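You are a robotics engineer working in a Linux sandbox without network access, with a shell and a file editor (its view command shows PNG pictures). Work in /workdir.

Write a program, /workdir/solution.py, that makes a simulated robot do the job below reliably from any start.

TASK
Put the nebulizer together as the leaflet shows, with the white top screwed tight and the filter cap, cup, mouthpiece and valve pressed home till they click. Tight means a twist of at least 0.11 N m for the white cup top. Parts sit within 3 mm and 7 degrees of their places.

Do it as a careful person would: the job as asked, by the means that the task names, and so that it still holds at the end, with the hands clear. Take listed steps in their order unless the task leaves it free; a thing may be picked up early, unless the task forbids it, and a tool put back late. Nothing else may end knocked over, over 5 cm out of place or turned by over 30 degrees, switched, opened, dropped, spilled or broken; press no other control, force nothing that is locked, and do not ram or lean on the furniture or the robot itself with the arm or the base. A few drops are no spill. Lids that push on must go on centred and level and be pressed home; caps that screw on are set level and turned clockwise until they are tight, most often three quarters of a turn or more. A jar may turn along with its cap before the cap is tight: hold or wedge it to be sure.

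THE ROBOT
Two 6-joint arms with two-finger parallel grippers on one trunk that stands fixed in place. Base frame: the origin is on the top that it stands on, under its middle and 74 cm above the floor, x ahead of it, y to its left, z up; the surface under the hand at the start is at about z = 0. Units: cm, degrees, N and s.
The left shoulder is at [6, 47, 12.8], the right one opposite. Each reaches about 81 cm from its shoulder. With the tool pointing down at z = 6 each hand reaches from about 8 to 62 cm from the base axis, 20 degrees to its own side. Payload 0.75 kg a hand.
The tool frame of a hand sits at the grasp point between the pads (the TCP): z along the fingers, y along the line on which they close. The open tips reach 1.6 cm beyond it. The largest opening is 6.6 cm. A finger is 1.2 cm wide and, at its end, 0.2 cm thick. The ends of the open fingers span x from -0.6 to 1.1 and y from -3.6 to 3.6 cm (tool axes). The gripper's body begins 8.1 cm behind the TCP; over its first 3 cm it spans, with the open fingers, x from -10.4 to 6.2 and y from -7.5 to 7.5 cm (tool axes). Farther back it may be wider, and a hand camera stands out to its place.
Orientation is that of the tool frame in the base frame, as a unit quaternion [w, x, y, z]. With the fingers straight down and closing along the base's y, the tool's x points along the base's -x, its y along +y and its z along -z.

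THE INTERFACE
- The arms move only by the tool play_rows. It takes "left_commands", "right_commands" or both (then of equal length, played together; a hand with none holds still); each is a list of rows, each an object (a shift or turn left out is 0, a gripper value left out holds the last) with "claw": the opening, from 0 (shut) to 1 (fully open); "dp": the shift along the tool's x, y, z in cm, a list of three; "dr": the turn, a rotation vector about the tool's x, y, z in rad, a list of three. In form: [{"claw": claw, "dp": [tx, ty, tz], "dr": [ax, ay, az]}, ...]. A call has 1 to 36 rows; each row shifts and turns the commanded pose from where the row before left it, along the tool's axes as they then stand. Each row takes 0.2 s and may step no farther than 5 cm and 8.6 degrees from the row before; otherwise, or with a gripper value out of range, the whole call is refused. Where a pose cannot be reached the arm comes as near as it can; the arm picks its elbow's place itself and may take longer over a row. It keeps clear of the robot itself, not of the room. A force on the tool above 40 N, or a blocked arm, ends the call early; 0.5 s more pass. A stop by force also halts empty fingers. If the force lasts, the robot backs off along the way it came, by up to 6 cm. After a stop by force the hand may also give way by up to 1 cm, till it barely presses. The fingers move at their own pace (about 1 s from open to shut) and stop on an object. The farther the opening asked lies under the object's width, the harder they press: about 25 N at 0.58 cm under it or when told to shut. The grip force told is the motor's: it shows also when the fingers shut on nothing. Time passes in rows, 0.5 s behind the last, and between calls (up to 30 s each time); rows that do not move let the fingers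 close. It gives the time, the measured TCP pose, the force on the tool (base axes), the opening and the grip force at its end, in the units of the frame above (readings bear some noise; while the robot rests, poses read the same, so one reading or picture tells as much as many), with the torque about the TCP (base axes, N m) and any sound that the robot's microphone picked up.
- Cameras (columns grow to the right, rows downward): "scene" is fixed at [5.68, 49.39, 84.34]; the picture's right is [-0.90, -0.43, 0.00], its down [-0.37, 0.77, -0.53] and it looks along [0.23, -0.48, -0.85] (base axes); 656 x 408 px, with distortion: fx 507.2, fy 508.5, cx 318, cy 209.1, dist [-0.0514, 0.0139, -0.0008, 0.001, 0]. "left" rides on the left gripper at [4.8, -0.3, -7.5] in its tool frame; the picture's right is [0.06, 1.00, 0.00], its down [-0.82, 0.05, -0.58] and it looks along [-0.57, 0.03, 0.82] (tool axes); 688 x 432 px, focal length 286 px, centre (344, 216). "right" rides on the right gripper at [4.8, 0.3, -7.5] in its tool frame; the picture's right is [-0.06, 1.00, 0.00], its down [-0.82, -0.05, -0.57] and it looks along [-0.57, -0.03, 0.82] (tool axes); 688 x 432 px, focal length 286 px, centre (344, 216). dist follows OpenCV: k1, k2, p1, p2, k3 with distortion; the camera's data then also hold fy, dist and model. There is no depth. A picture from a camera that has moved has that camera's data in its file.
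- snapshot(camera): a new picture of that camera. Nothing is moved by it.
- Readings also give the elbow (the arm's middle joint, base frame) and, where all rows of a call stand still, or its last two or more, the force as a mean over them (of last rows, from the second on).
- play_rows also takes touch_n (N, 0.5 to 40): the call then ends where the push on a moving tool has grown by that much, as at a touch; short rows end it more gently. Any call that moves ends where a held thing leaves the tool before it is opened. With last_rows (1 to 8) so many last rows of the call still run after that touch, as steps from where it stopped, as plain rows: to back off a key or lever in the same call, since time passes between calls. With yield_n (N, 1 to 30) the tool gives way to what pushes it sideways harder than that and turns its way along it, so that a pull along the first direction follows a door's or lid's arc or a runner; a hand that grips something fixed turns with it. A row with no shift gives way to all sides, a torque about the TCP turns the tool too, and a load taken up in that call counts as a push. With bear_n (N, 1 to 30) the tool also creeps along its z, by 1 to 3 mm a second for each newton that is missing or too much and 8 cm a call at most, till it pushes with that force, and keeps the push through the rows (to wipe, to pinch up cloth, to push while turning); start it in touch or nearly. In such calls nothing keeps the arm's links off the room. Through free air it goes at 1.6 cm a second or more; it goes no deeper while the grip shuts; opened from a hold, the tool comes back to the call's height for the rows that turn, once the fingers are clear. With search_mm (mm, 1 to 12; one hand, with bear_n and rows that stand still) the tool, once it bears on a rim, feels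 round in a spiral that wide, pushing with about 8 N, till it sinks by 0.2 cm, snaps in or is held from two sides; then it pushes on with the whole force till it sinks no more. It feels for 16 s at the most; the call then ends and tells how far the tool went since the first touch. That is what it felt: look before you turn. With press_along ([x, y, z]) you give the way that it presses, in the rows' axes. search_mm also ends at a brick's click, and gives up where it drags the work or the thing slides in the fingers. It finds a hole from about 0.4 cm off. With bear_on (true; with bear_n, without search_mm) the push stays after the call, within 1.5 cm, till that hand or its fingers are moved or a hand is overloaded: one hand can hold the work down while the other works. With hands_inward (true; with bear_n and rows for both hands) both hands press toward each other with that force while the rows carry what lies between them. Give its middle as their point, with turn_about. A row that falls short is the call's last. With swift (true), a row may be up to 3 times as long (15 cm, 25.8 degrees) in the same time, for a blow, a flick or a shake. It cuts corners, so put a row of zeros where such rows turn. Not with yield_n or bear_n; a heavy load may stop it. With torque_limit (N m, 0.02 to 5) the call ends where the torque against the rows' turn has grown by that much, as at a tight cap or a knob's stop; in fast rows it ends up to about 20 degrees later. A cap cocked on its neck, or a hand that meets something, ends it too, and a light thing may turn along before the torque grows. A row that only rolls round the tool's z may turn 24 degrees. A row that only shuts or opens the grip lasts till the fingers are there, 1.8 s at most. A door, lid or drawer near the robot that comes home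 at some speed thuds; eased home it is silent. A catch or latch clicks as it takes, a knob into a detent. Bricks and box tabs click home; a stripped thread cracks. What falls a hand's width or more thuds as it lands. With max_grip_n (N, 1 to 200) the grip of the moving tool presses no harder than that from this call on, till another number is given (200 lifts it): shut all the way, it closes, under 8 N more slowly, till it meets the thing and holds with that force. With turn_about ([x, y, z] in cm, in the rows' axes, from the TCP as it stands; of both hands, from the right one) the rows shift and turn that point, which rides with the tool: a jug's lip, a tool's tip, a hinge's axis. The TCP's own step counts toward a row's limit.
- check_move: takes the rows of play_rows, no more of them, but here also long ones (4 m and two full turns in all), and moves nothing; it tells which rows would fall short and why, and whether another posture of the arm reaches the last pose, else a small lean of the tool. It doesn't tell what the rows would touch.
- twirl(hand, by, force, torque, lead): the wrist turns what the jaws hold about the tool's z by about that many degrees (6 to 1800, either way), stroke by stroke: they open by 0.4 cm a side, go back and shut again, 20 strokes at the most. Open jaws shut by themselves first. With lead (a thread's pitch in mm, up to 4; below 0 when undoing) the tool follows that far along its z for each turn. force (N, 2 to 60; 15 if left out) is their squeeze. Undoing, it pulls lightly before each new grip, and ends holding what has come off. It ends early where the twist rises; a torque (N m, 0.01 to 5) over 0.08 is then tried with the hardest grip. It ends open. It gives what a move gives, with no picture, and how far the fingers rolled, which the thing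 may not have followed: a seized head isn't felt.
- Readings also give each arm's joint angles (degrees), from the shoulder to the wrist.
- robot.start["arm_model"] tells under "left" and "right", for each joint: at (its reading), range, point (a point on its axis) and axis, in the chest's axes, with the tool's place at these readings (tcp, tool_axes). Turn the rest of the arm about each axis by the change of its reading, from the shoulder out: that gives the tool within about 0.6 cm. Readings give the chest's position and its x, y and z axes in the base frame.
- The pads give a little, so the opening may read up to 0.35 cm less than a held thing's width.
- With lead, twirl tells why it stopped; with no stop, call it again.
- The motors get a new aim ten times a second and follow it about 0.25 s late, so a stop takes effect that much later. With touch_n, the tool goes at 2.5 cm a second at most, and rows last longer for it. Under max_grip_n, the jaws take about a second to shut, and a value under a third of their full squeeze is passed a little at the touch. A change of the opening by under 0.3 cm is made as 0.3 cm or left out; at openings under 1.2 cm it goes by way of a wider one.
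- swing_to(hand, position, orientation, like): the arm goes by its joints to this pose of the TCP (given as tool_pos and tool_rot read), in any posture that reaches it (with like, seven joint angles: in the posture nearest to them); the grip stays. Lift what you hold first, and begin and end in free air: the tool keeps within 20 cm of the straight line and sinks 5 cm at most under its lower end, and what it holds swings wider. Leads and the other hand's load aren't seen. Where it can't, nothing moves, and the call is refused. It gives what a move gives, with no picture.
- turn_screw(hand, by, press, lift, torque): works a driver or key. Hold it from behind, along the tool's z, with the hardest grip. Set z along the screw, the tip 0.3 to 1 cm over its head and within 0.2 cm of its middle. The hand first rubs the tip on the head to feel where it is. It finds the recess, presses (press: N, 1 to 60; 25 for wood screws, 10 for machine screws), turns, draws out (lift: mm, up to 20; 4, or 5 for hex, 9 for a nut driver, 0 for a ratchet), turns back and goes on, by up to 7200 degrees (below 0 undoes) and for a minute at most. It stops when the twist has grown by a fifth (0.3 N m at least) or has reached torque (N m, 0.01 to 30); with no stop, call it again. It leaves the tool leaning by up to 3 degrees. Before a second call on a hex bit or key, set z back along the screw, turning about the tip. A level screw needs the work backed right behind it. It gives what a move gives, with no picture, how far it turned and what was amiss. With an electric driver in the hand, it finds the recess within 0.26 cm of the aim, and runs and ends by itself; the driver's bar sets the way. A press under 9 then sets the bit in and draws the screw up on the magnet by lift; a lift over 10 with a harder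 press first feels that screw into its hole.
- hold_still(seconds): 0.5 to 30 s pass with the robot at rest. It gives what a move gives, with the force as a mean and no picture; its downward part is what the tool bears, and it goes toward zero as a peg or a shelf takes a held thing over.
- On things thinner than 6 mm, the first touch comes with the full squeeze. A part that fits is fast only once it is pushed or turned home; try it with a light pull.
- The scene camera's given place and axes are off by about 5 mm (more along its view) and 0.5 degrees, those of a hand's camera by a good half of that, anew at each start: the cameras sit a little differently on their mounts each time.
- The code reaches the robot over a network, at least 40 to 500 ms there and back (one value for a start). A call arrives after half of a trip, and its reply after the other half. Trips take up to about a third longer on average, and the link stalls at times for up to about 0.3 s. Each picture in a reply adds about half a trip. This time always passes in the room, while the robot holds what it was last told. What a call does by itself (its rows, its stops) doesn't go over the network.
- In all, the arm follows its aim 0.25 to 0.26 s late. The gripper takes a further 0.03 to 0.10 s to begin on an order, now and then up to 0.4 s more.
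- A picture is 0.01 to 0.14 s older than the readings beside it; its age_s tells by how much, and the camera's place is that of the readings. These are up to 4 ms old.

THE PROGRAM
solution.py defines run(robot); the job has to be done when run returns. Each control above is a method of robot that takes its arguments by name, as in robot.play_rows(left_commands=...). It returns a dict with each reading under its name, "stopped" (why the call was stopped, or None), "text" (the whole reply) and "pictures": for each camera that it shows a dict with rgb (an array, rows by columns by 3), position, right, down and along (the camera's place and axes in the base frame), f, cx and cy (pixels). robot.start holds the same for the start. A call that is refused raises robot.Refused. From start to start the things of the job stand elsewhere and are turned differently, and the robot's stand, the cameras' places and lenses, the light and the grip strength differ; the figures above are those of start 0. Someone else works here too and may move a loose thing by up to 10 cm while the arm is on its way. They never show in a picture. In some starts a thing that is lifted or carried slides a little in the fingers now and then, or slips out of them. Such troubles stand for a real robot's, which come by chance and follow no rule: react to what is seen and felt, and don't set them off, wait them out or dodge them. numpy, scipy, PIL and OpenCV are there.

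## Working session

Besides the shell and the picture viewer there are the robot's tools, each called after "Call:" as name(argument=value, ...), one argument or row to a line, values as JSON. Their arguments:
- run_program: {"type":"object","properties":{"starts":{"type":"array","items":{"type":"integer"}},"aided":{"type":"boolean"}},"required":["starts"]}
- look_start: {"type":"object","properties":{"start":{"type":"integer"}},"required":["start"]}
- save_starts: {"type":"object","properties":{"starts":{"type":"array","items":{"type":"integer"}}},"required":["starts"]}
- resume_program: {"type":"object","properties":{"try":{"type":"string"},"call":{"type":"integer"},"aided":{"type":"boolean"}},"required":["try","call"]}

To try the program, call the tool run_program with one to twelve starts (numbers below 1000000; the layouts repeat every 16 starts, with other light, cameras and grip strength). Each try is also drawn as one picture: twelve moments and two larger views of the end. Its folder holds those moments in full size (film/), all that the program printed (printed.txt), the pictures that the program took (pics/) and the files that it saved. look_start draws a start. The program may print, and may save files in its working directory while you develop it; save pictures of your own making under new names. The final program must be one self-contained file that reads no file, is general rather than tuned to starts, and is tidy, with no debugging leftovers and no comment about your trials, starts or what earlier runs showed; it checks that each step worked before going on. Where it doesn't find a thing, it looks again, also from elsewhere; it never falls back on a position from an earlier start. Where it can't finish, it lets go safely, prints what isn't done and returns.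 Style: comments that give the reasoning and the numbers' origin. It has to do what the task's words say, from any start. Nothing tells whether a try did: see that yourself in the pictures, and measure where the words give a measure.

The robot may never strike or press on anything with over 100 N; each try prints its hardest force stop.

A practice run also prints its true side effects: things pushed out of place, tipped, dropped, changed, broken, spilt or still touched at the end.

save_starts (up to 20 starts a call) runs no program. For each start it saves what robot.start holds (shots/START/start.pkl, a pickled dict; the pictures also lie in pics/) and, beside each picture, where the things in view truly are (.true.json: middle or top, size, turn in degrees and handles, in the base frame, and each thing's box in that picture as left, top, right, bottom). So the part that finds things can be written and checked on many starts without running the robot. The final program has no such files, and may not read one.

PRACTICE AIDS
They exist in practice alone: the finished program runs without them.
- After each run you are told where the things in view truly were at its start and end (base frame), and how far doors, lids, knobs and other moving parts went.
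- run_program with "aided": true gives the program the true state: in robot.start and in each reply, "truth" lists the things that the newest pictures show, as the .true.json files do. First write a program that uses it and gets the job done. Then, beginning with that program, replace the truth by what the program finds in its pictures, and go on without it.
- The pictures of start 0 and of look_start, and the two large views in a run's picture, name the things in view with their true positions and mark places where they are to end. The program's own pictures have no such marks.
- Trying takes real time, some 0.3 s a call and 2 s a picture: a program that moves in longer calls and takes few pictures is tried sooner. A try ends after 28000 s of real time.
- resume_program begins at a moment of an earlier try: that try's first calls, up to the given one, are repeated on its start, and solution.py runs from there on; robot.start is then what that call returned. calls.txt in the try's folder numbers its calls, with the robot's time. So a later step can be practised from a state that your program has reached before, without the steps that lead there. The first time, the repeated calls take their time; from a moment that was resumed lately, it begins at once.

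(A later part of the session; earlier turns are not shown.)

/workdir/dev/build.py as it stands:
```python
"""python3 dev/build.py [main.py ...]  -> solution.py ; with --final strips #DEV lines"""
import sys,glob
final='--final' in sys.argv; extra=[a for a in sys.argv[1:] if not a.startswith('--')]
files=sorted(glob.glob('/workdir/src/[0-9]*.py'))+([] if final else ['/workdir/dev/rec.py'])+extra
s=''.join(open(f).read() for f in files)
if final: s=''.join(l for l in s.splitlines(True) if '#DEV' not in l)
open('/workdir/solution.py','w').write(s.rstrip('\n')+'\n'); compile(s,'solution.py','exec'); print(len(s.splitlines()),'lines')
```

```bash
cd /workdir && cat src/80_job.py
```

```text
# --------------------------------------------------------------------------
# The job.
# --------------------------------------------------------------------------

JOSTLED = (0.15, 0.15, 0, 0, 0, 1)   # how far the work may shift a light thing on the table


def standing_guise(name, lean):
    """The mouthpiece's spout is sought only once its tube is found."""
    shape = mouthpiece_shape() if name == "mouthpiece" else PARTS[name].shape
    return Guise(shape, [np.eye(4)], 0.15, 1.5, (0.3, 0.3, 0.25, lean, lean, 6))


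def fallen_guise(name):
    shape, stances = fallen_shape(name), []
    for tilt, roll in FALLS[name]:
        pose = turn("x", tilt) @ turn("z", roll) @ shift(0, 0, -PARTS[name].height / 2)
        yaws = range(0, 360 if tilt < 180 else PARTS[name].period or 1, 15)
        stances += [turn("z", yaw) @ Body(shape, pose).resting(0) for yaw in yaws]
    return Guise(shape, stances, 0.3, 2.5, (0.3, 0.3, 0.3, 7, 7, 7))


class Bench:
    """Gets the hands about, and keeps track of where everything is."""

    def __init__(self, robot):
        self.arms = [Arm(robot, "left"), Arm(robot, "right")]
        self.world = World(robot, self.arms, [*FURNITURE, *PARTS])
        self.things = self.world.things
        self.furniture = dict(FURNITURE)   # the compressor's shape grows with each part
        self.parked = set()
        self.missed = {}      # things that a picture did not show, and where they should be
        self.unseen = set()   # parts that were let go, and that no picture has shown since
        self.sought = set()   # things that were looked for since the last part went home
        for arm in self.arms:
            self.world.find_mount(arm, robot.start["pictures"][arm.side])

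    def seat(self, name, above=0.0):
        return self.things["compressor"].pose @ shift(*PARTS[name].seat) @ shift(0, 0, above)

    # ---- Getting about ----

    def safe_height(self, arm):
        """For the TCP: the fingertips or the load pass 3 cm above all but the leaflet."""
        tops = [self.furniture["compressor"].hull(),
                *(self.things[name].hull() for name in PARTS if name in self.things)]
        hanging = arm.load.hull()[:, 2].max() if arm.load else 0
        return np.concatenate(tops)[:, 2].max() + 3 + max(hanging, 2)

    def park(self, arm):
        """Draws the hand back to before its shoulder."""
        if arm not in self.parked:
            arm.travel(hand_at(arm.shoulder + (20, 0, 9), 0, 0), self.safe_height(arm))
            self.parked.add(arm)

    def go(self, arm, pose):
        for other in self.arms:
            if other is not arm:
                self.park(other)
        self.parked.discard(arm)
        arm.travel(arm.raised(pose), self.safe_height(arm))

    # ---- Looking ----

    @staticmethod
    def enough(name):
        return PARTS[name].enough if name in PARTS else 0.58

    def look(self, arm):
        """Takes a picture and checks all that should be in it."""
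        view = self.world.view(arm)
        for name in [*FURNITURE, *PARTS]:
            if name in self.things and self.things[name] is not arm.fence:
                share = self.world.check(arm, view, name, self.enough(name) - 0.05)
                if share is not None:
                    view.shares[name] = share
                    self.missed.pop(name, None)
                    if share < 0.35:   # as much as chance edges give
                        self.miss(name)
                    elif self.sees(view, name):
                        self.unseen.discard(name)
        log('   look', arm.side, ' '.join(f'{k[:5]}={v:.2f}' for k, v in view.shares.items())); keep(self, arm, view)  #DEV
        return view

    def miss(self, name):
        self.missed[name] = self.things[name].pose[:3, 3]

    def sees(self, view, name):
        return view.shares.get(name, 0) >= self.enough(name) - 0.05

    def look_at(self, point, distance, slant=0, aside=0):
        arm, pose = best_viewpoint(self.world, point, distance, slant, aside)
        self.go(arm, pose)
        if arm.width < WIDEST - 0.5 and not arm.load:
            arm.jaws(WIDEST)
        return arm, self.look(arm)

    def look_round(self, name, distance, slant=0, asides=(-25, 25, 0)):
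        """Pictures of a known thing from several sides."""
        views = []
        for aside in asides:
            views.append(self.look_at(self.things[name].pose[:3, 3], distance, slant, aside)[1])
            if name in self.missed:
                break
        return views

    def search(self, arm, view, name, middle, half, dropped=False):
        """Looks for a thing in one picture. A part that was dropped may lean or lie,
        and it may have landed on the compressor or even part way on its seat."""
        if name in FURNITURE:
            yaws = {"compressor": range(0, 360, 10),
                    "leaflet": range(-126, -53, 6)}.get(name, range(0, 90, 10))
            standing = Guise(self.furniture[name], [turn("z", yaw) for yaw in yaws], 0.8, 4,
                             (0.8, 0.8, 0.03, 0.05, 0.05, 6))
            haunts = [(standing, (*middle[:2], 0), half)]
        else:
            standing, low = standing_guise(name, 5 if dropped else 0.05), (*middle[:2], 0.25)
            haunts = [(standing, low, half)]   # 0.25 will do for a tray and for the table
            if dropped:
                part, fallen = PARTS[name], fallen_guise(name)
                deck = carry(self.things["compressor"].pose, DECK * UP)
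                haunts += [(fallen, low, half), (standing, deck, 8), (fallen, deck, 8)]
                haunts += [(standing, self.seat(name, height)[:3, 3], 1)
                           for height in np.arange(0, part.proud + part.entry + 0.2, 0.45)]
        if not self.world.search(arm, view, name, haunts, self.enough(name)):
            return False
        self.missed.pop(name, None)
        if name == "mouthpiece" and self.things[name].shape is standing.shape:
            self.find_spout([view])
        return True

    def find(self, name, around):
        """Looks for a thing round a point, and then ever farther afield, till pictures
        from other sides bear a find out. Returns whether it is found."""
        log('-- find', name, around)  #DEV
        self.sought.add(name)
        self.things.pop(name, None)
        distance, half, asides = (22, 12, (-30, 30)) if name in PARTS else (32, 16, (25,))
        # These spots cover the part of the table that the hands can reach.
        spots = sorted(lattice((18, 32, 46), range(-45, 46, 15), [0]),
                       key=lambda spot: np.linalg.norm(spot - around))
        for point, aside in [(around, 0), (around, -45), *product(spots, [0])]:
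            self.missed[name] = around
            with suppress(OutOfReach):
                arm, view = self.look_at(point, distance, aside=aside)
                if self.search(arm, view, name, point, half, dropped=True):
                    views = self.look_round(name, distance - 2, asides=asides)
                    if all(self.sees(view, name) for view in views):
                        report(self, name)  #DEV
                        return True
            self.things.pop(name, None)
        self.missed[name] = around
        return False

    def survey(self):
        """Finds the trays, one before each arm, what is on them, the compressor between
        them and the leaflet behind it. A part that is not seen now is sought later."""
        self.survey_tray("right tray", -24, list(PARTS)[3:])
        if not self.find("compressor", np.array([31.0, 0, 3])):
            raise Trouble("the compressor was not found")
        self.find("leaflet", self.things["compressor"].pose[:3, 3] + (12, 0, 0))
        for arm in self.arms:
            arm.fence = self.things.get("leaflet")
        self.survey_tray("left tray", 24, list(PARTS)[:3])

    def survey_tray(self, tray, y, names):
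        middle = np.array([30.0, y, 0])
        if self.find(tray, middle):
            middle = self.things[tray].pose[:3, 3]
        for aside in (0, -40, 40):
            if not set(names) <= set(self.things):
                arm, view = self.look_at(middle, 24, aside=aside)
                for name in names:
                    if name not in self.things and not self.search(arm, view, name, middle, 8):
                        self.missed[name] = middle
        if {tray, "mouthpiece"} <= set(self.things) and "mouthpiece" in names:   # it is on a peg
            peg = (inverse(self.things[tray].pose) @ self.things["mouthpiece"].pose)[:3, 3]
            self.things[tray].shape = self.things[tray].shape.joined(peg_shape(), peg)

    def find_spout(self, views):
        """Turns the mouthpiece to where its spout stands out most from what lies beside it."""
        body, spout = self.things["mouthpiece"], spout_shape()
        body.shape = mouthpiece_shape()

        def contrast(pose):   # chance edges give 0.3
            steps = [view.contrasts(Body(spout, pose), (0.5, 0, -0.5), self.things.values())
                     for view in views]
            return np.sum(np.abs(np.concatenate(steps)) - 0.3)
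        body.pose = max((body.pose @ turn("z", yaw) for yaw in range(0, 360, 2)), key=contrast)
        body.shape = PARTS["mouthpiece"].shape
        self.world.renew(self.world.slots["mouthpiece"][5:], [2])

    def find_foot(self, views):
        """Turns the cup to where the bevels of its square foot lie on thin bright lines."""
        cup, foot, yaws = self.things["cup"], foot_shape(), np.arange(0, 90, 0.5)
        scores = np.array([
            np.mean([view.contrasts(Body(foot, cup.pose @ turn("z", yaw)), (-0.5, 1, -0.5)).mean()
                     for view in views]) for yaw in yaws])
        peak = np.maximum(scores - scores.max() / 2, 0) @ np.exp(4j * np.radians(yaws))
        cup.pose = cup.pose @ turn("z", np.angle(peak, deg=True) / 4)
        self.world.renew(self.world.slots["cup"][5:], [0.1])

    def track(self, arm):
        """Looks round, and finds how the held part sits in the fingers."""
        view, load = self.look(arm), arm.load
        local = copy.copy(view)
        local.pose = inverse(arm.tool) @ view.pose
        others = [Body(body.shape, inverse(arm.tool) @ body.pose) for body in self.things.values()]

        def fitted(slide, swing):
            seen = Body(load.shape, shift(*PINCH - slide * arm.tool[2, :3]) @ turn("y", swing)
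                        @ shift(*-PINCH) @ load.settled)
            lever = lever_of(seen.pose[:3, 3] - PINCH)
            doubt = lever @ spread(0.06, 0.03, 0.08, 0.7, 1.5, 0.7) @ lever.T
            if load.name == "mouthpiece":   # its spout shows how far it has rolled on the pads
                doubt[3:, 3:] += 2.5 ** 2 * np.outer(seen.pose[:3, 2], seen.pose[:3, 2])
            local.fit(seen, doubt, others)
            return local.agreement(seen, others, 1.0)[0], seen.pose
        share, pose = fitted(0, 0)
        # It may have slid down between the pads, or have swung about them. The bolder the
        # guess, the better it must fit. Too little of a thin part shows to tell a small swing.
        slides = np.arange(-0.6, 1.7, 0.2)
        for guesses, gain, thin in ((product([0], (-3, 3)), 0.05, ("filter", "baffle")),
                                    (product(slides, [0]), 0.1, ()),
                                    (product(slides, (-12, -8, -4, 4, 8, 12)), 0.15, ("filter",))):
            if share < 0.92 - gain and load.name not in thin:
                other = max((fitted(*guess) for guess in guesses), key=lambda fit: fit[0])
                log('   wide track', gain, round(share, 2), round(other[0], 2), step_between(load.pose, other[1]))  #DEV
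                if other[0] > max(share + gain, 0.7):
                    share, pose = other
                    load.settled = pose
        log('   track', round(share, 2), step_between(load.pose, pose), 'w', arm.width, arm.reply[arm.side + '_gripper_force'])  #DEV
        if share > 0.45:
            load.pose = pose
        keep(self, arm, view)  #DEV
        return view


class Job(Bench):
    """Puts the parts on the compressor."""

    def __init__(self, robot):
        super().__init__(robot)
        self.fitted = []
        self.twists = []     # the torques read while the top was turned
        self.tight = False

    def holder(self):
        return next((arm for arm in self.arms if arm.load), None)

    def watch(self, arm, name):
        """Looks, and breaks off if a thing that the hand is about to work among is gone."""
        view = self.look(arm)
        if {name, "compressor", *(set(PARTS) - self.sought)} & set(self.missed):
            raise Trouble("something has been moved")
        return view

    def pick(self, arm, name, grasp, yaw=0.0):
        """Takes a part; `grasp` is the tool's pose in the part's frame."""
        part, body = PARTS[name], self.things[name]

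        def above(height):
            return shift(0, 0, height) @ body.pose @ grasp
        # The last picture from above the part comes with the fingertips still clear of it.
        tips = carry(above(0), PINCH)[2]
        head = body.hull()[:, 2].max() - tips
        self.go(arm, above(max(head + 3, 7.5 - tips)))
        arm.jaws(opening(name))
        for height in (head + 1.3, 0.6, 0, None):
            if not self.sees(self.watch(arm, name), name):
                self.miss(name)
                raise Trouble(f"the {name} is not as it was seen")
            if height is not None:
                arm.move(above(height), pace=0.8)
                log('   miss', step_between(above(height), arm.tool))  #DEV
        report(self, name)  #DEV
        arm.jaws(0, max_grip_n=part.grip)
        log('   shut', arm.width, arm.reply[arm.side + '_gripper_force'])  #DEV
        if not 0.55 * part.width < arm.width < part.width + 0.4:
            self.miss(name)
            raise Trouble(f"the fingers did not get hold of the {name}")
        del self.things[name]
        pose = inverse(arm.tool) @ body.pose
        pose[1, 3] -= carry(pose, carry(grasp, PINCH) * UP)[1]   # the fingers centre it
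        shape = squeezed_filter_shape(arm.width, pose[1, :3]) if name == "filter" else body.shape
        arm.load = Load(name, shape, pose, body.pose, yaw)
        arm.move(shift(0, 0, 3) @ arm.tool, pace=0.6, free=False)
        for other in self.things:
            self.world.loosen(other, JOSTLED)
        self.track(arm)
        arm.load.settled = arm.load.pose

    def release(self, arm):
        load, arm.load = arm.load, None
        head = carry(arm.tool, load.hull())[:, 2].max() - carry(arm.tool, PINCH)[2]
        arm.jaws(opening(load.name))
        self.look(arm)
        arm.rise(head + 1.5)
        self.look(arm)

    def set_down(self, arm, pose):
        """Puts the held part down somewhere else than on its seat."""
        load = arm.load

        def above(height):
            return shift(0, 0, height) @ pose @ inverse(load.pose)
        self.go(arm, above(4))
< truncated lines 308-320 >
...t_of(pose)), pose[:3, 3])  #DEV
        self.pick(arm, name, grasp)
        arm.load.source = pose
        self.set_down(arm, pose)

    def bring(self, name):
        """Takes the part so that it can go on its seat. If no hand can turn the mouthpiece
        far enough on the way, it is first set there turned, and then taken again."""
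        body = self.things[name]
        if body.pose[2, 3] < DECK + 0.5:   # it stands on a level floor
            rim = shift(0, 0, PARTS[name].height)   # of which the pictures tell most
            self.world.loosen(name, tilt_of(body.pose) * np.array([0.04, 0.04, 0.04, 0, 0, 0]))
            body.pose = upright(body.pose @ rim) @ inverse(rim)
            self.world.renew(self.world.slots[name][3:5], [0.3, 0.3])
        if name == "cup":   # its foot shows only from low down
            self.find_foot(self.look_round(name, 18, slant=42))
        if name == "mouthpiece":
            self.find_spout(self.look_round(name, 21, asides=(-35, 35)))
        if name in self.missed:
            raise Trouble(f"the {name} has been moved")
        report(self, name)  #DEV
        seat = self.seat(name, PARTS[name].proud)
        _, arm, grasp, place = best_grasp(self.world, name, body.pose, [seat])
        if arm is None and name == "mouthpiece":
            halfway = [seat @ turn("z", yaw) for yaw in range(45, 360, 45)]
            halfway = [pose for pose in halfway if best_grasp(self.world, name, pose, [seat])[0] < 3]
            _, arm, grasp, place = best_grasp(self.world, name, body.pose, halfway)
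        if arm is None:
            raise Trouble(f"no hand can bring the {name} to its place")
        log('   plan', round(_, 2), arm.side, round(180 - tilt_of(grasp)))  #DEV
        self.pick(arm, name, grasp, heading((inverse(seat) @ place)[:, 0]))

    def place(self, arm):
        """Sets the held part on its seat, pushes it home if it clicks, and lets go.
        Returns False if it is only set there to be taken again."""
        load, name, part = arm.load, arm.load.name, PARTS[arm.load.name]

        def above(height):
            return self.seat(name, part.proud + height) @ turn("z", load.yaw) @ inverse(load.pose)

        def too_high(height):
            return step_between(above(height), arm.tool)[2]
        # From either side the part does not hide its seat.
        self.go(arm, above(part.entry + 2.5) @ shift(0, 4.5, 0))
        views = [self.track(arm)]
        if "compressor" not in self.missed:
            arm.travel(arm.raised(above(part.entry + 2.5) @ shift(0, -4.5, 0)), 0)
            views.append(self.track(arm))
        if not any(self.sees(view, "compressor") for view in views):
            self.miss("compressor")
        for height in (1.8, 1.1, 0.65, 0.35):
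            if "compressor" in self.missed:
                raise Trouble("the compressor has been moved")
            arm.move(above(part.entry + height), pace=0.8)
            self.track(arm)
            log('   miss', step_between(above(part.entry + height), arm.tool))  #DEV
        arm.line_up(above(part.entry + 0.35))
        log('   lined', step_between(above(part.entry + height), arm.tool))  #DEV
        final = not part.period or abs(wrapped(load.yaw, part.period)) < 1
        rest = 0 if final else 0.6   # a mouthpiece that is yet to be turned is set on loosely
        for height in np.linspace(part.entry, rest, int(part.entry / 0.7) + 2)[1:]:
            arm.move(above(height), pace=0.25, free=False)
            log('   in', round(height, 2), step_between(above(height), arm.tool), arm.reply[arm.side + '_force'])  #DEV
            if too_high(height) > 0.8:
                break
        if final and not arm.clicked:   # with little more than friction takes, to force nothing
            arm.bear_down(12, too_high(0) + 2 * part.proud)
        else:
            arm.relax()
        self.world.loosen("compressor", JOSTLED)
        self.track(arm)
        log('   rest', step_between(above(0), arm.tool))  #DEV
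        snug = 1.15 if name == "mouthpiece" else 0.5   # from this height on it may bind
        if too_high(0) > snug and not arm.clicked:
            load.refusals += 1
            if name == "cup":   # its square foot has 4 degrees of play: try to either side
                load.pose = load.pose @ turn("z", 5 * load.refusals * (-1) ** load.refusals)
                load.settled = load.pose
            raise Trouble(f"the {name} does not go in")
        if final and name in CLICKING and not arm.clicked:
            arm.bear_down(40, part.proud + 0.7)
            log('   pushed', step_between(above(0), arm.tool))  #DEV
        if final and name == "mouthpiece":   # the push may turn it, or the compressor under it
            for _ in range(3):
                self.world.loosen("compressor", JOSTLED)
                self.track(arm)
                log('   twist', step_between(above(0), arm.tool))  #DEV
                if abs(step_between(above(0), arm.tool)[5]) < 2:
                    break
                arm.move(above(too_high(0) - 0.2), free=False)
                arm.relax()
        self.expect(name, arm.tool @ load.pose, 0 if arm.clicked else part.proud + rest)
        self.release(arm)
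        report(self, name)  #DEV
        return final

    def expect(self, name, pose, height):
        """Has the next pictures look for the part on its seat, turned like `pose`."""
        seat = self.seat(name, height)
        body = Body(PARTS[name].shape, seat @ turn("z", heading((inverse(seat) @ pose)[:, 0])))
        self.world.loosen("compressor", JOSTLED)
        self.world.put(name, body, (0.08, 0.08, 0.2, 1.5, 1.5, 2), base="compressor")
        self.unseen.add(name)

    def press(self, name):
        """Presses a part from above with the fingertips: till it clicks, or if it has
        clicked already, just enough to set it level."""
        part, (width, depth) = PARTS[name], CLICKING[name]
        proud, force = (0, 25) if self.fast(name) else (part.proud, 45)
        arm, yaw, pitch = best_reach(self.world, self.seat(name, part.height)[:3, 3], width, [0], name)
        log('press', name, arm.side, pitch)  #DEV
        # Leaning fingertips touch a flat top with their lower corners.
        touch = np.array([0.05 + 0.04 * min(pitch, 10) * (depth == 0), 0, 0.1 - depth])

        def above(height):
            rim = carry(self.things[name].pose, part.height * UP)
            rim[2] = self.seat(name, proud + part.height + height)[2, 3]
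            return hand_at(rim, yaw, pitch) @ shift(*-touch)
        self.go(arm, above(depth + 2.8))
        self.watch(arm, name)
        arm.jaws(width, max_grip_n=200)
        for height in (1.7, 1.0, 0.45):
            arm.move(above(depth + height), pace=0.6)
            self.look(arm)
            log('   miss', step_between(above(depth + height), arm.tool))  #DEV
        arm.line_up(above(depth + 0.45))
        arm.move(above(0), pace=0.3)
        log('   on', step_between(above(0), arm.tool))  #DEV
        arm.bear_down(force, proud + 0.35 + max(step_between(above(0), arm.tool)[2], 0))
        self.expect(name, self.things[name].pose, 0 if self.fast(name) else proud)
        arm.rise(depth + 2.5)
        arm.jaws(WIDEST)
        self.look(arm)
        report(self, name)  #DEV
        if not self.fast(name):
            raise Trouble(f"the {name} did not click")

    def screw(self):
        """Turns the top clockwise, stroke by stroke, till it is tight.

        The cup's square foot keeps the cup from turning along, and a push from above keeps
        the compressor from it. Torque readings scatter by 0.025 N m, so the top counts as
        tight once a mean of them passes the task's 0.11 N m by four standard errors."""
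        swing = 54   # to either side; the thread has two turns of 3 mm, and up to one is idle
        arm, yaw, pitch = best_reach(self.world, self.seat("top", 0.8)[:3, 3], WIDEST,
                                     [-swing, 0, swing], "top")
        log('screw', arm.side, pitch)  #DEV

        def at(angle, height):
            return hand_at(self.seat("top", 0.8 + height)[:3, 3], yaw + angle, pitch)
        self.go(arm, at(swing, 5.5))
        arm.jaws(WIDEST)
        for height in (3, 0.6):
            self.watch(arm, "top")
            arm.move(at(swing, height), pace=0.8)
        for _ in range(14):
            self.watch(arm, "top")
            arm.move(at(swing, 0), pace=0.6)
            level = step_between(at(swing, 0), arm.tool)[2]
            log('   miss', step_between(at(swing, 0), arm.tool))  #DEV
            arm.jaws(0, max_grip_n=12)
            angle = swing
            while angle > -swing and not self.tight:
                angle -= 12 if self.gain(1) < 0.06 and self.gain(3) < 0.04 else 2.5
                arm.move(at(angle, level + 0.3 * (angle - swing) / 360), free=False, push=6)
                self.twists.append(-arm.tool[:3, 2] @ arm.reply[arm.side + "_torque"])
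                self.tight = any(self.gain(count) > 0.11 + 0.1 / count ** 0.5 for count in (2, 4, 8))
                log('   turn', angle, '%.3f %.3f' % (self.twists[-1], self.gain(1)), step_between(at(angle, 0), arm.tool), arm.width, arm.reply[arm.side + '_gripper_force'])  #DEV
            arm.relax()
            arm.jaws(WIDEST)
            self.world.loosen("top", (0.05, 0.05, 0.15, 1, 1, 0))
            self.world.loosen("compressor", JOSTLED)
            self.look(arm)
            report(self, 'top')  #DEV
            if self.tight:
                break
            arm.follow([arm.joints_for(at(back, 0.6)) for back in np.arange(angle, swing + 1, 6)])
        arm.rise(4.5)
        self.look(arm)
        if not self.tight:
            raise Trouble("the top did not get tight")

    def gain(self, count):
        """By how much the last torques exceed those of the first two strokes, which are
        little but the wrist's friction."""
        return np.mean(self.twists[-count:]) - np.median(self.twists[:18]) if self.twists else 0

    def sits(self, name, play=0.0):
        """Whether the part is within the task's 3 mm and 7 degrees of its seat,
        or no more than `play` above that."""
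        off, period = inverse(self.seat(name)) @ self.things[name].pose, PARTS[name].period
        log('   off', name, off[:3, 3], round(tilt_of(off), 1), round(heading(off[:, 0]), 1))  #DEV
        off[2, 3] -= np.clip(off[2, 3], 0, play)
        return (name not in self.missed and np.linalg.norm(off[:3, 3]) < 0.3 and tilt_of(off) < 7
                and (not period or abs(wrapped(heading(off[:, 0]), period)) < 7))

    def fast(self, name):
        return self.tight if name == "top" else any(arm.clicked for arm in self.arms)

    def find_missed(self, name):
        """Finds what the work on this part needs, and what else may have got in its way."""
        for other in [*FURNITURE, *PARTS]:
            needed = other in (name, "compressor")
            if other in self.missed and (needed or not (other in self.sought or self.holder())):
                if not self.find(other, self.missed[other]) and needed:
                    raise Hopeless(f"the {other} was not found")

    def fit(self, name):
        """One attempt to bring a part home from wherever it is."""
        part = PARTS[name]
        play = 1.5 * part.proud
        self.find_missed(name)
        if not (self.holder() or self.fast(name) or self.sits(name, play)):
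            if tilt_of(self.things[name].pose) > 8:
                self.stand_up(name)
                return
            self.bring(name)
        arm = self.holder()
        if arm and arm.load.refusals == 5:   # it cannot lie in the fingers as it seems to
            self.set_down(arm, arm.load.source)
            return
        if arm and not self.place(arm):
            return
        if not self.fast(name):
            self.confirm(name, play)
            if name == "top":
                self.screw()
            if name in CLICKING:
                self.press(name)
        elif name == "valve":   # it and the mouthpiece can click while still a little cocked
            self.press(name)
        self.confirm(name)
        del self.things[name]
        self.furniture["compressor"] = self.furniture["compressor"].joined(part.shape, part.seat)
        self.things["compressor"].shape = self.furniture["compressor"]
        self.fitted.append(name)
        self.sought -= set(self.things)
        for arm in self.arms:
            arm.clicked = False

    def confirm(self, name, play=0.0):
        """Makes sure that the part sits; heights show best in slanting pictures.
        A click or a rising twist vouches for a part that is hard to make out."""
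        for aside in (-30, 30, 0, None):
            if self.sits(name, play) and (self.fast(name) or name not in self.unseen):
                return
            if aside is not None:
                self.world.loosen(name, (0.1, 0.1, 0.2, 1, 1, 2))
                self.look_at(self.things[name].pose[:3, 3], 19, slant=abs(aside) + 5, aside=aside)
                report(self, name)  #DEV
        if name in self.unseen:
            self.miss(name)
        raise Trouble(f"the {name} does not sit right")

    def recover(self, name):
        """After a mishap: eases off, frees the fingers, and notes a part that has fallen."""
        for arm in set(self.arms) - self.parked:
            with suppress(Trouble):
                arm.relax()
            if not arm.load:
                arm.jaws(min(arm.width + 0.6, WIDEST))
            if not (name in self.things or self.holder()):
                self.missed.setdefault(name, arm.tool[:3, 3] * (1, 1, 0))

    def assemble(self):
        self.survey()
        for name in self.things: report(self, name)  #DEV
        for name in PARTS:
            cause = Trouble(f"the {name} could not be stood up")
            for _ in range(14):
                log('== fit', name, _)  #DEV
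                try:
                    self.fit(name)
                except Trouble as trouble:
                    print(name, 'TROUBLE', trouble); log('TROUBLE', trouble)  #DEV
                    cause = trouble
                    self.recover(name)
                if name in self.fitted or isinstance(cause, Hopeless):
                    break
            if name not in self.fitted:
                raise cause

    def withdraw(self):
        """Puts back what a hand still holds, and draws both hands clear."""
        for arm in sorted(self.arms, key=lambda arm: arm in self.parked):
            if arm.load:
                with suppress(Trouble):
                    self.set_down(arm, arm.load.source)
            with suppress(Trouble):
                self.park(arm)


def run(robot):
    job = Job(robot)
    try:
        job.assemble()
        print("The nebulizer is put together.")
    except Trouble as trouble:
        undone = ", ".join(name for name in PARTS if name not in job.fitted)
        print(f"Stopped, because {trouble}. Not fitted: {undone}.")
    job.withdraw()
```

```bash
cd /workdir && sed -n 298,326p src/80_job.py; cat dev/rec.py; cat dev/r2.py; cat dev/names.py; cat dev/ed.py; cat dev/fin.py
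```

```text
        arm.rise(head + 1.5)
        self.look(arm)

    def set_down(self, arm, pose):
        """Puts the held part down somewhere else than on its seat."""
        load = arm.load

        def above(height):
            return shift(0, 0, height) @ pose @ inverse(load.pose)
        self.go(arm, above(4))
        self.track(arm)
        for height in (1.5, 0.5, 0):
            arm.move(above(height), pace=0.5, free=height > 0)
        self.missed[load.name] = pose[:3, 3]   # it may yet topple or roll
        self.release(arm)

    def stand_up(self, name):
        """Puts a fallen part on its foot, on a free spot of a tray."""
        spots = [spot for tray in ("left tray", "right tray") if tray in self.things
                 for spot in carry(self.things[tray].pose,
                                   lattice((-4, 0, 4), (-4, 0, 4), [TRAY_FLOOR]))]
        arm, grasp, pose = best_righting(self.world, name, spots)
        log('stand up', name, arm.side, round(tilt_of(self.things[name].pose)), 180 - round(tilt_of(self.things[name].pose @ grasp)), 180 - round(tilt_of(pose @ grasp)), round(tilt_of(pose)), pose[:3, 3])  #DEV
        self.pick(arm, name, grasp)
        arm.load.source = pose
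        self.set_down(arm, pose)

    def bring(self, name):
        """Takes the part so that it can go on its seat. If no hand can turn the mouthpiece

import pickle, traceback
np.set_printoptions(precision=2, suppress=True, linewidth=200)
LOG = []
class Rec:
    def __init__(s, robot):
        s.robot = robot; s.start = robot.start; s.Refused = robot.Refused; LOG.append(('start', {}, robot.start, '')); s.tag = ''
    def __getattr__(s, n):
        def f(**kw):
            r = getattr(s.robot, n)(**kw); LOG.append((n, kw, r, s.tag))
            extra = [l for l in r.get('text', '').split('\n') if l and not l.startswith(('left_', 'right_', 'chest', 'clock', 'left joints', 'right joints', 'stops so far'))]
            if extra and n != 'snapshot': log('     #', n, extra)
            return r
        return f
def dump():
    out = []
    for n, kw, r, tag in LOG:
        r = dict(r)
        r['pictures'] = {c: {**{k: v for k, v in p.items() if k != 'rgb'}, 'jpg': cv2.imencode('.jpg', p['rgb'], [cv2.IMWRITE_JPEG_QUALITY, 97, cv2.IMWRITE_JPEG_SAMPLING_FACTOR, cv2.IMWRITE_JPEG_SAMPLING_FACTOR_444])[1]} for c, p in r.get('pictures', {}).items()}
        out.append((n, kw, r, tag))
    pickle.dump(out, open('log.pkl', 'wb')); pickle.dump(KEPT, open('kept.pkl', 'wb'))
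OUT = open('log.txt', 'w')
def log(*a): print(f'[{len(LOG) - 1}]', *a, file=OUT, flush=True)
KEPT = {}
def keep(job, arm, view):
    KEPT[max(i for i, e in enumerate(LOG) if e[0] == 'snapshot')] = dict(side=arm.side, pose=view.pose.copy(), tool=arm.tool, width=arm.width, things={n: b.pose.copy() for n, b in job.things.items()}, fitted=list(job.fitted), load=arm.load and (arm.load.name, arm.load.pose.copy()), errors=arm.errors.copy())
TRUE_NAMES = {'nebulizer leaflet': 'leaflet', 'nebulizer compressor': 'compressor', 'air filter': 'filter', 'green baffle': 'baffle', 'blue filter cap': 'cap', 'nebulizer cup': 'cup', 'white cup top': 'top', 'clear mouthpiece': 'mouthpiece', 'orange valve': 'valve', 'gray peg tray': 'right tray', 'small gray tray': 'left tray'}
def report(job, name):
    P = job.things[name].pose; t = None
    for e in LOG:
        for x in e[2].get('truth') or []:
            if TRUE_NAMES.get(x['name']) == name: t = x
    log('   EST', name, P[:3, 3], 'yaw %.1f tilt %.1f' % (heading(P[:, 0]), tilt_of(P)), '' if t is None else f"TRUE {t['centre']} yaw {t.get('yaw')} tilt {t.get('tilt')} z {t.get('foot_top_z')}")
main = globals().get('run')
def run(robot):
    try: main(Rec(robot))
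    except Exception: log(traceback.format_exc()); print(traceback.format_exc()[-300:])
    finally: dump()

from lib import *
rng=np.random.default_rng(int(sys.argv[1]))
for run in sys.argv[2:]:
    L=load(run); K=kept(run)
    for name in PARTS:
        i=min(j for j in K if K[j]['load'] and K[j]['load'][0]==name)
        job,v=job_at(run,i,L,K); g=fallen_guise(name); c=job.things['compressor'].pose[:3,3]; src=(K[i]['tool'])[:3,3]
        spots = [spot for tray in ("left tray", "right tray") if tray in job.things for spot in carry(job.things[tray].pose, lattice((-4, 0, 4), (-4, 0, 4), [TRAY_FLOOR]))]
        while True:
            p=(c+(src-c)*rng.uniform()+rng.normal(0,5,3))*(1,1,0); st=g.stances[-1] if name in('cap','valve') else g.stances[rng.integers(len(g.stances))]
            b=Body(g.shape,shift(*p)@st)
            if job.world.clearance(b.hull())>0.1: break
        out=[]
        for k in range(4):
            job.world.put(name,b,(.1,)*6)
            try: arm,grasp,pose=best_righting(job.world,name,spots)
            except Trouble: out.append('NONE'); break
            out.append('%d:%s %d/%d->%d'%(tilt_of(b.pose),arm.side[0],180-tilt_of(b.pose@grasp),180-tilt_of(pose@grasp),tilt_of(pose)))
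            if tilt_of(pose)<15: break
            ax=unit(np.cross(UP,pose[:3,2])); b=Body(g.shape,nudged(pose,np.r_[0,0,0,ax*(90-tilt_of(pose))])); b.pose=b.resting(TRAY_FLOOR)
        print(run[-2:],name,p[:2],out,flush=True)
"""crude undefined/unused-name check"""
import ast,builtins,sys,collections
src=open('/workdir/solution.py').read(); t=ast.parse(src)
defs=set(dir(builtins)); uses=collections.Counter(); attrs=collections.Counter(); funcs=set()
for n in ast.walk(t):
    if isinstance(n,ast.Name): (uses.update([n.id]) if isinstance(n.ctx,ast.Load) else defs.add(n.id))
    elif isinstance(n,(ast.FunctionDef,ast.ClassDef)): defs.add(n.name); funcs.add(n.name)
    elif isinstance(n,ast.arg): defs.add(n.arg)
    elif isinstance(n,ast.alias): defs.add((n.asname or n.name).split('.')[0])
    elif isinstance(n,ast.ExceptHandler) and n.name: defs.add(n.name)
    elif isinstance(n,ast.Attribute): attrs[n.attr]+=1
print('undefined',set(uses)-defs); print('unused',{d for d in defs-set(dir(builtins)) if not uses[d] and not attrs[d]})
print('long',[i+1 for i,l in enumerate(src.split('\n')) if len(l)>100 and '#DEV' not in l][:60])
def sub(p,a,b):
    p='/workdir/'+p; s=open(p).read(); assert s.count(a)==1,(p,a,s.count(a)); open(p,'w').write(s.replace(a,b))
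def cut(p,a,b,new):
    p='/workdir/'+p; s=open(p).read(); i=s.index(a); j=s.index(b,i) if b else len(s); open(p,'w').write(s[:i]+new+s[j:])
G,S,M,T,V,A,W,P,J=('src/'+n+'.py' for n in '10_geometry 20_shape 30_models 35_parts 40_vision 50_arm 60_world 70_plan 80_job'.split())
from lib import *
for d in sorted(sum([glob.glob(f'../runs/{a}*') for a in sys.argv[1:]],[])):
    L=pickle.load(open(d+'/log.pkl','rb')); T={}; out=[]; C=None
    for e in L:
        tt={NAMES.get(t['name']):t for t in e[2].get('truth') or []}
        if 'compressor' in tt: C=true_pose(tt['compressor'])
        for n,t in tt.items(): T[n]=(t,C)
    for n in PARTS:
        t,C=T[n]; off=carry(inverse(C@shift(*PARTS[n].seat)),t['centre'])-(0,0,PARTS[n].height/2)
        y=wrapped(t['yaw']-heading(C[:,0]))
        if n=='mouthpiece': off-=carry(turn('z',y),(0,-1.4,0))
        if n!='filter': out.append('%s %.2f %+.2f t%d'%(n[:3],np.hypot(*off[:2]),off[2],t['tilt'])+(' y%d'%y if n=='mouthpiece' else ''))
    print(d[-8:],' | '.join(out))
```

```bash
cd /workdir && python3 dev/build.py --final && cd dev && python3 names.py; ls /workdir; ls /workdir/runs 2>/dev/null | tail -5
```

```text
1913 lines
undefined set()
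unused {'_', 'run'}
long [129, 236, 617, 618, 797, 843, 922, 1058, 1243, 1247, 1289, 1303, 1659, 1735, 1786]
dev
pics
runs
shots
solution.py
src
start0
024_start56
024_start57
024_start58
024_start60
024_start63
```

```bash
cd /workdir && cp -r src dev/backup/src_v8 && awk 'length>100 {print FILENAME": "FNR": "$0}' src/*.py | grep -v '#DEV'; cat dev/lib.py; ls runs | tail -30
```

```text
src/20_shape.py: 47:         shape.tubes = self.tubes + [(low + offset[2], high + offset[2], inner, outer, at + offset[:2])
src/20_shape.py: 154:             radii = np.linalg.norm(flat + way * np.stack([closest, enter, leave])[..., None], axis=2)
src/40_vision.py: 108:         burnt = (sample(self.channels, pixels[None])[0, :, 0] > self.BURNT) & np.isin(looks[:, 0], (0, 4))
src/40_vision.py: 109:         return found.sum() / max(np.sum(found | ~burnt | (looks[:, 1] < 0)), len(found) / 2), found.sum()
src/50_arm.py: 98:             np.degrees(np.arccos(np.clip((near ** 2 + span ** 2 - far ** 2) / (2 * near * span), -1, 1)))
src/50_arm.py: 144:         return bool(np.all((joints - spare > self.limits[:, 0]) & (joints + spare < self.limits[:, 1]))
src/50_arm.py: 223:         self.follow(self.line(self.tool, self.raised(self.tool, self.tool[2, 3] + height), 0.8), free=False)
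src/60_world.py: 78:         self.doubt -= cross @ np.linalg.solve(np.eye(6) + information @ doubt, information) @ cross.T
src/70_plan.py: 79:                 giving = np.array([awkwardness(world, arm, place @ grasp, width, part.entry + 1, [name])
src/70_plan.py: 83:                 options.append((costs.min(), arm, grasps[take], place @ turn("z", turns[take, give])))
src/70_plan.py: 125:                 if giving < np.inf and tilt_of(put.pose) > 45:   # it must be taken again, by its head
src/70_plan.py: 139:                 cost = max(awkwardness(world, arm, hand_at(point, yaw + swing, pitch), width, 2, [name])
src/80_job.py: 345:             halfway = [pose for pose in halfway if best_grasp(self.world, name, pose, [seat])[0] < 3]
src/80_job.py: 429:         arm, yaw, pitch = best_reach(self.world, self.seat(name, part.height)[:3, 3], width, [0], name)
src/80_job.py: 486:                 self.tight = any(self.gain(count) > 0.11 + 0.1 / count ** 0.5 for count in (2, 4, 8))
import sys, glob, pickle, os
sys.path.insert(0,'/workdir/dev')
from sheet import *
QUIET=[]
def log(*a): QUIET or print(*a)
def keep(*a): pass
def report(*a): pass
for f in sorted(glob.glob('/workdir/src/[0-8]*.py')): exec(compile(open(f).read(),f,'exec'))
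np.set_printoptions(precision=2, suppress=True, linewidth=200)
NAMES={'nebulizer leaflet':'leaflet','nebulizer compressor':'compressor','air filter':'filter','green baffle':'baffle','blue filter cap':'cap','nebulizer cup':'cup','white cup top':'top','clear mouthpiece':'mouthpiece','orange valve':'valve','gray peg tray':'trayR','small gray tray':'trayL'}
def builder(n): return globals()[n.rstrip('LR')+'_shape']
def true_pose(t):
    n=NAMES[t['name']]; P=shift(*t['centre'][:2],t['foot_top_z'][0])@turn('z',t['yaw'])
    if n=='mouthpiece': P=P@shift(0,1.45,0)
    return P
def campose(p):
    T=np.eye(4); T[:3,:3]=Rotation.from_matrix(np.array([p['right'],p['down'],p['along']]).T).as_matrix(); T[:3,3]=p['position']; return T
def darkmask(v):
    d=(cv2.GaussianBlur(v.rgb,(0,0),1).max(2)<0.42*np.percentile(v.rgb[:150].max(2),60)).astype(np.uint8)
    d[:135]=0
    n,lab,st,_=cv2.connectedComponentsWithStats(cv2.morphologyEx(d,cv2.MORPH_OPEN,np.ones((5,5))))
    m=np.isin(lab,[i for i in range(1,n) if st[i,4]>5000]).astype(np.uint8)
    v.free[cv2.dilate(m,np.ones((13,13)))>0]=0
def draw(v,bodies,hiding=(),zoom=2,box=None):
    im=cv2.resize(v.rgb,None,fx=zoom,fy=zoom,interpolation=cv2.INTER_CUBIC)
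    for b in bodies:
        _,px,out,_,looks=v.edges_of(b,[*bodies,*hiding]); d,w=v.match(px,out,looks,2)
        for p,dd,ww in zip(px,d,w):
            c=(0,255,0) if ww>0 and abs(dd)<0.6 else (255,255,0) if ww>0 and abs(dd)<1.2 else (255,0,0)
            cv2.circle(im,tuple(np.round((p+0.5)*zoom-0.5).astype(int).tolist()),1,c,-1)
    if box: im=im[int(box[1]*zoom):int(box[3]*zoom),int(box[0]*zoom):int(box[2]*zoom)]
    return im
def coarse(v,bodies,rng=24):
    E=[v.edges_of(b,bodies) for b in bodies]; px=np.concatenate([e[1] for e in E])[::2]; out=np.concatenate([e[2] for e in E])[::2]; lk=np.concatenate([e[4] for e in E])[::2]
    ch=cv2.GaussianBlur(v.channels,(0,0),2.5); g=np.stack(np.meshgrid(np.arange(-rng,rng+1,2),np.arange(-rng,rng+1,2)),-1).reshape(-1,2)
    P=px[:,None]+g; r=np.arange(len(px))
    f=(sample(ch,P-2*out[:,None])-sample(ch,P+2*out[:,None]))[r,:,lk[:,0]]*lk[:,1:]*sample(v.free,P)
    d=g[np.tanh(f/20).sum(0).argmax()]
    v.pose=v.pose@turn('y',-np.degrees(d[0]/v.focal)*0.9)@turn('x',np.degrees(d[1]/v.focal)*0.9)

def truth_of(st):
    import json
    T={}
    for f in glob.glob(f'/workdir/shots/{st}/pics/*.true.json'):
        d=json.load(open(f)); d=d if isinstance(d,list) else d.get('things',d)
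        for t in d:
            if t['name'] in NAMES: T[NAMES[t['name']]]=true_pose(t)
    return T
def load(run):
    L=pickle.load(open(f'/workdir/runs/{run}/log.pkl','rb'))
    for i,(n,kw,r,tag) in enumerate(L):
        for c,p in r.get('pictures',{}).items():
            if 'jpg' in p: p['rgb']=cv2.imdecode(p['jpg'],1)
    return L
def scene_of(L,K,i):
    k=K[i]; v=View(L[i][2]['pictures'][k['side']],k['pose']); v.hide_fingers(k['tool'],k['width'])
    SH={**FURNITURE,**{n:p.shape for n,p in PARTS.items()}}
    for n in k.get('fitted',()): SH['compressor']=SH['compressor'].joined(PARTS[n].shape,PARTS[n].seat)
    for n,p in k['things'].items():
        if tilt_of(p)>25: SH[n]=fallen_shape(n)
    if 'fitted' not in k and len(k['things'])>=3 and i>22:
        for n,p in PARTS.items():
            if n in k['things'] or (k['load'] and k['load'][0]==n): break
            SH['compressor']=SH['compressor'].joined(p.shape,p.seat)
    B={n:Body(SH[n],p) for n,p in k['things'].items()}
    if k['load']:
        n,p=k['load']; B[n]=Body(squeezed_filter_shape(k['width'],p[1,:3]) if n=='filter' else SH[n],k['tool']@p)
    return v,B
def kept(run): return pickle.load(open(f'/workdir/runs/{run}/kept.pkl','rb'))
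def job_at(run,i,L=None,K=None):
    L=L or load(run); K=K or kept(run); i=max(j for j in K if j<=i)
    class R: start=L[0][2]
    job=Job(R); v,B=scene_of(L,K,i)
    for n in K[i]['things']: job.world.put(n,B[n],(.05,.05,.05,.2,.2,.2))
    job.furniture['compressor']=B['compressor'].shape
    for arm in job.arms:
        j=max((j for j in K if j<=i and K[j]['side']==arm.side),default=None)
        if j: arm.errors=K[j]['errors'].copy(); arm.joints=arm.joints_for(K[j]['tool']); arm.width=K[j]['width']
        arm.fence=job.things.get('leaflet')
    return job,v
017_start41
017_start46
022_start102
022_start108
022_start116
022_start118
022_start143
022_start148
022_start149
022_start161
022_start167
022_start169
022_start179
022_start26
023_start19
023_start20
023_start22
023_start24
023_start38
023_start39
023_start40
023_start42
024_start169
024_start40
024_start51
024_start56
024_start57
024_start58
024_start60
024_start63
```

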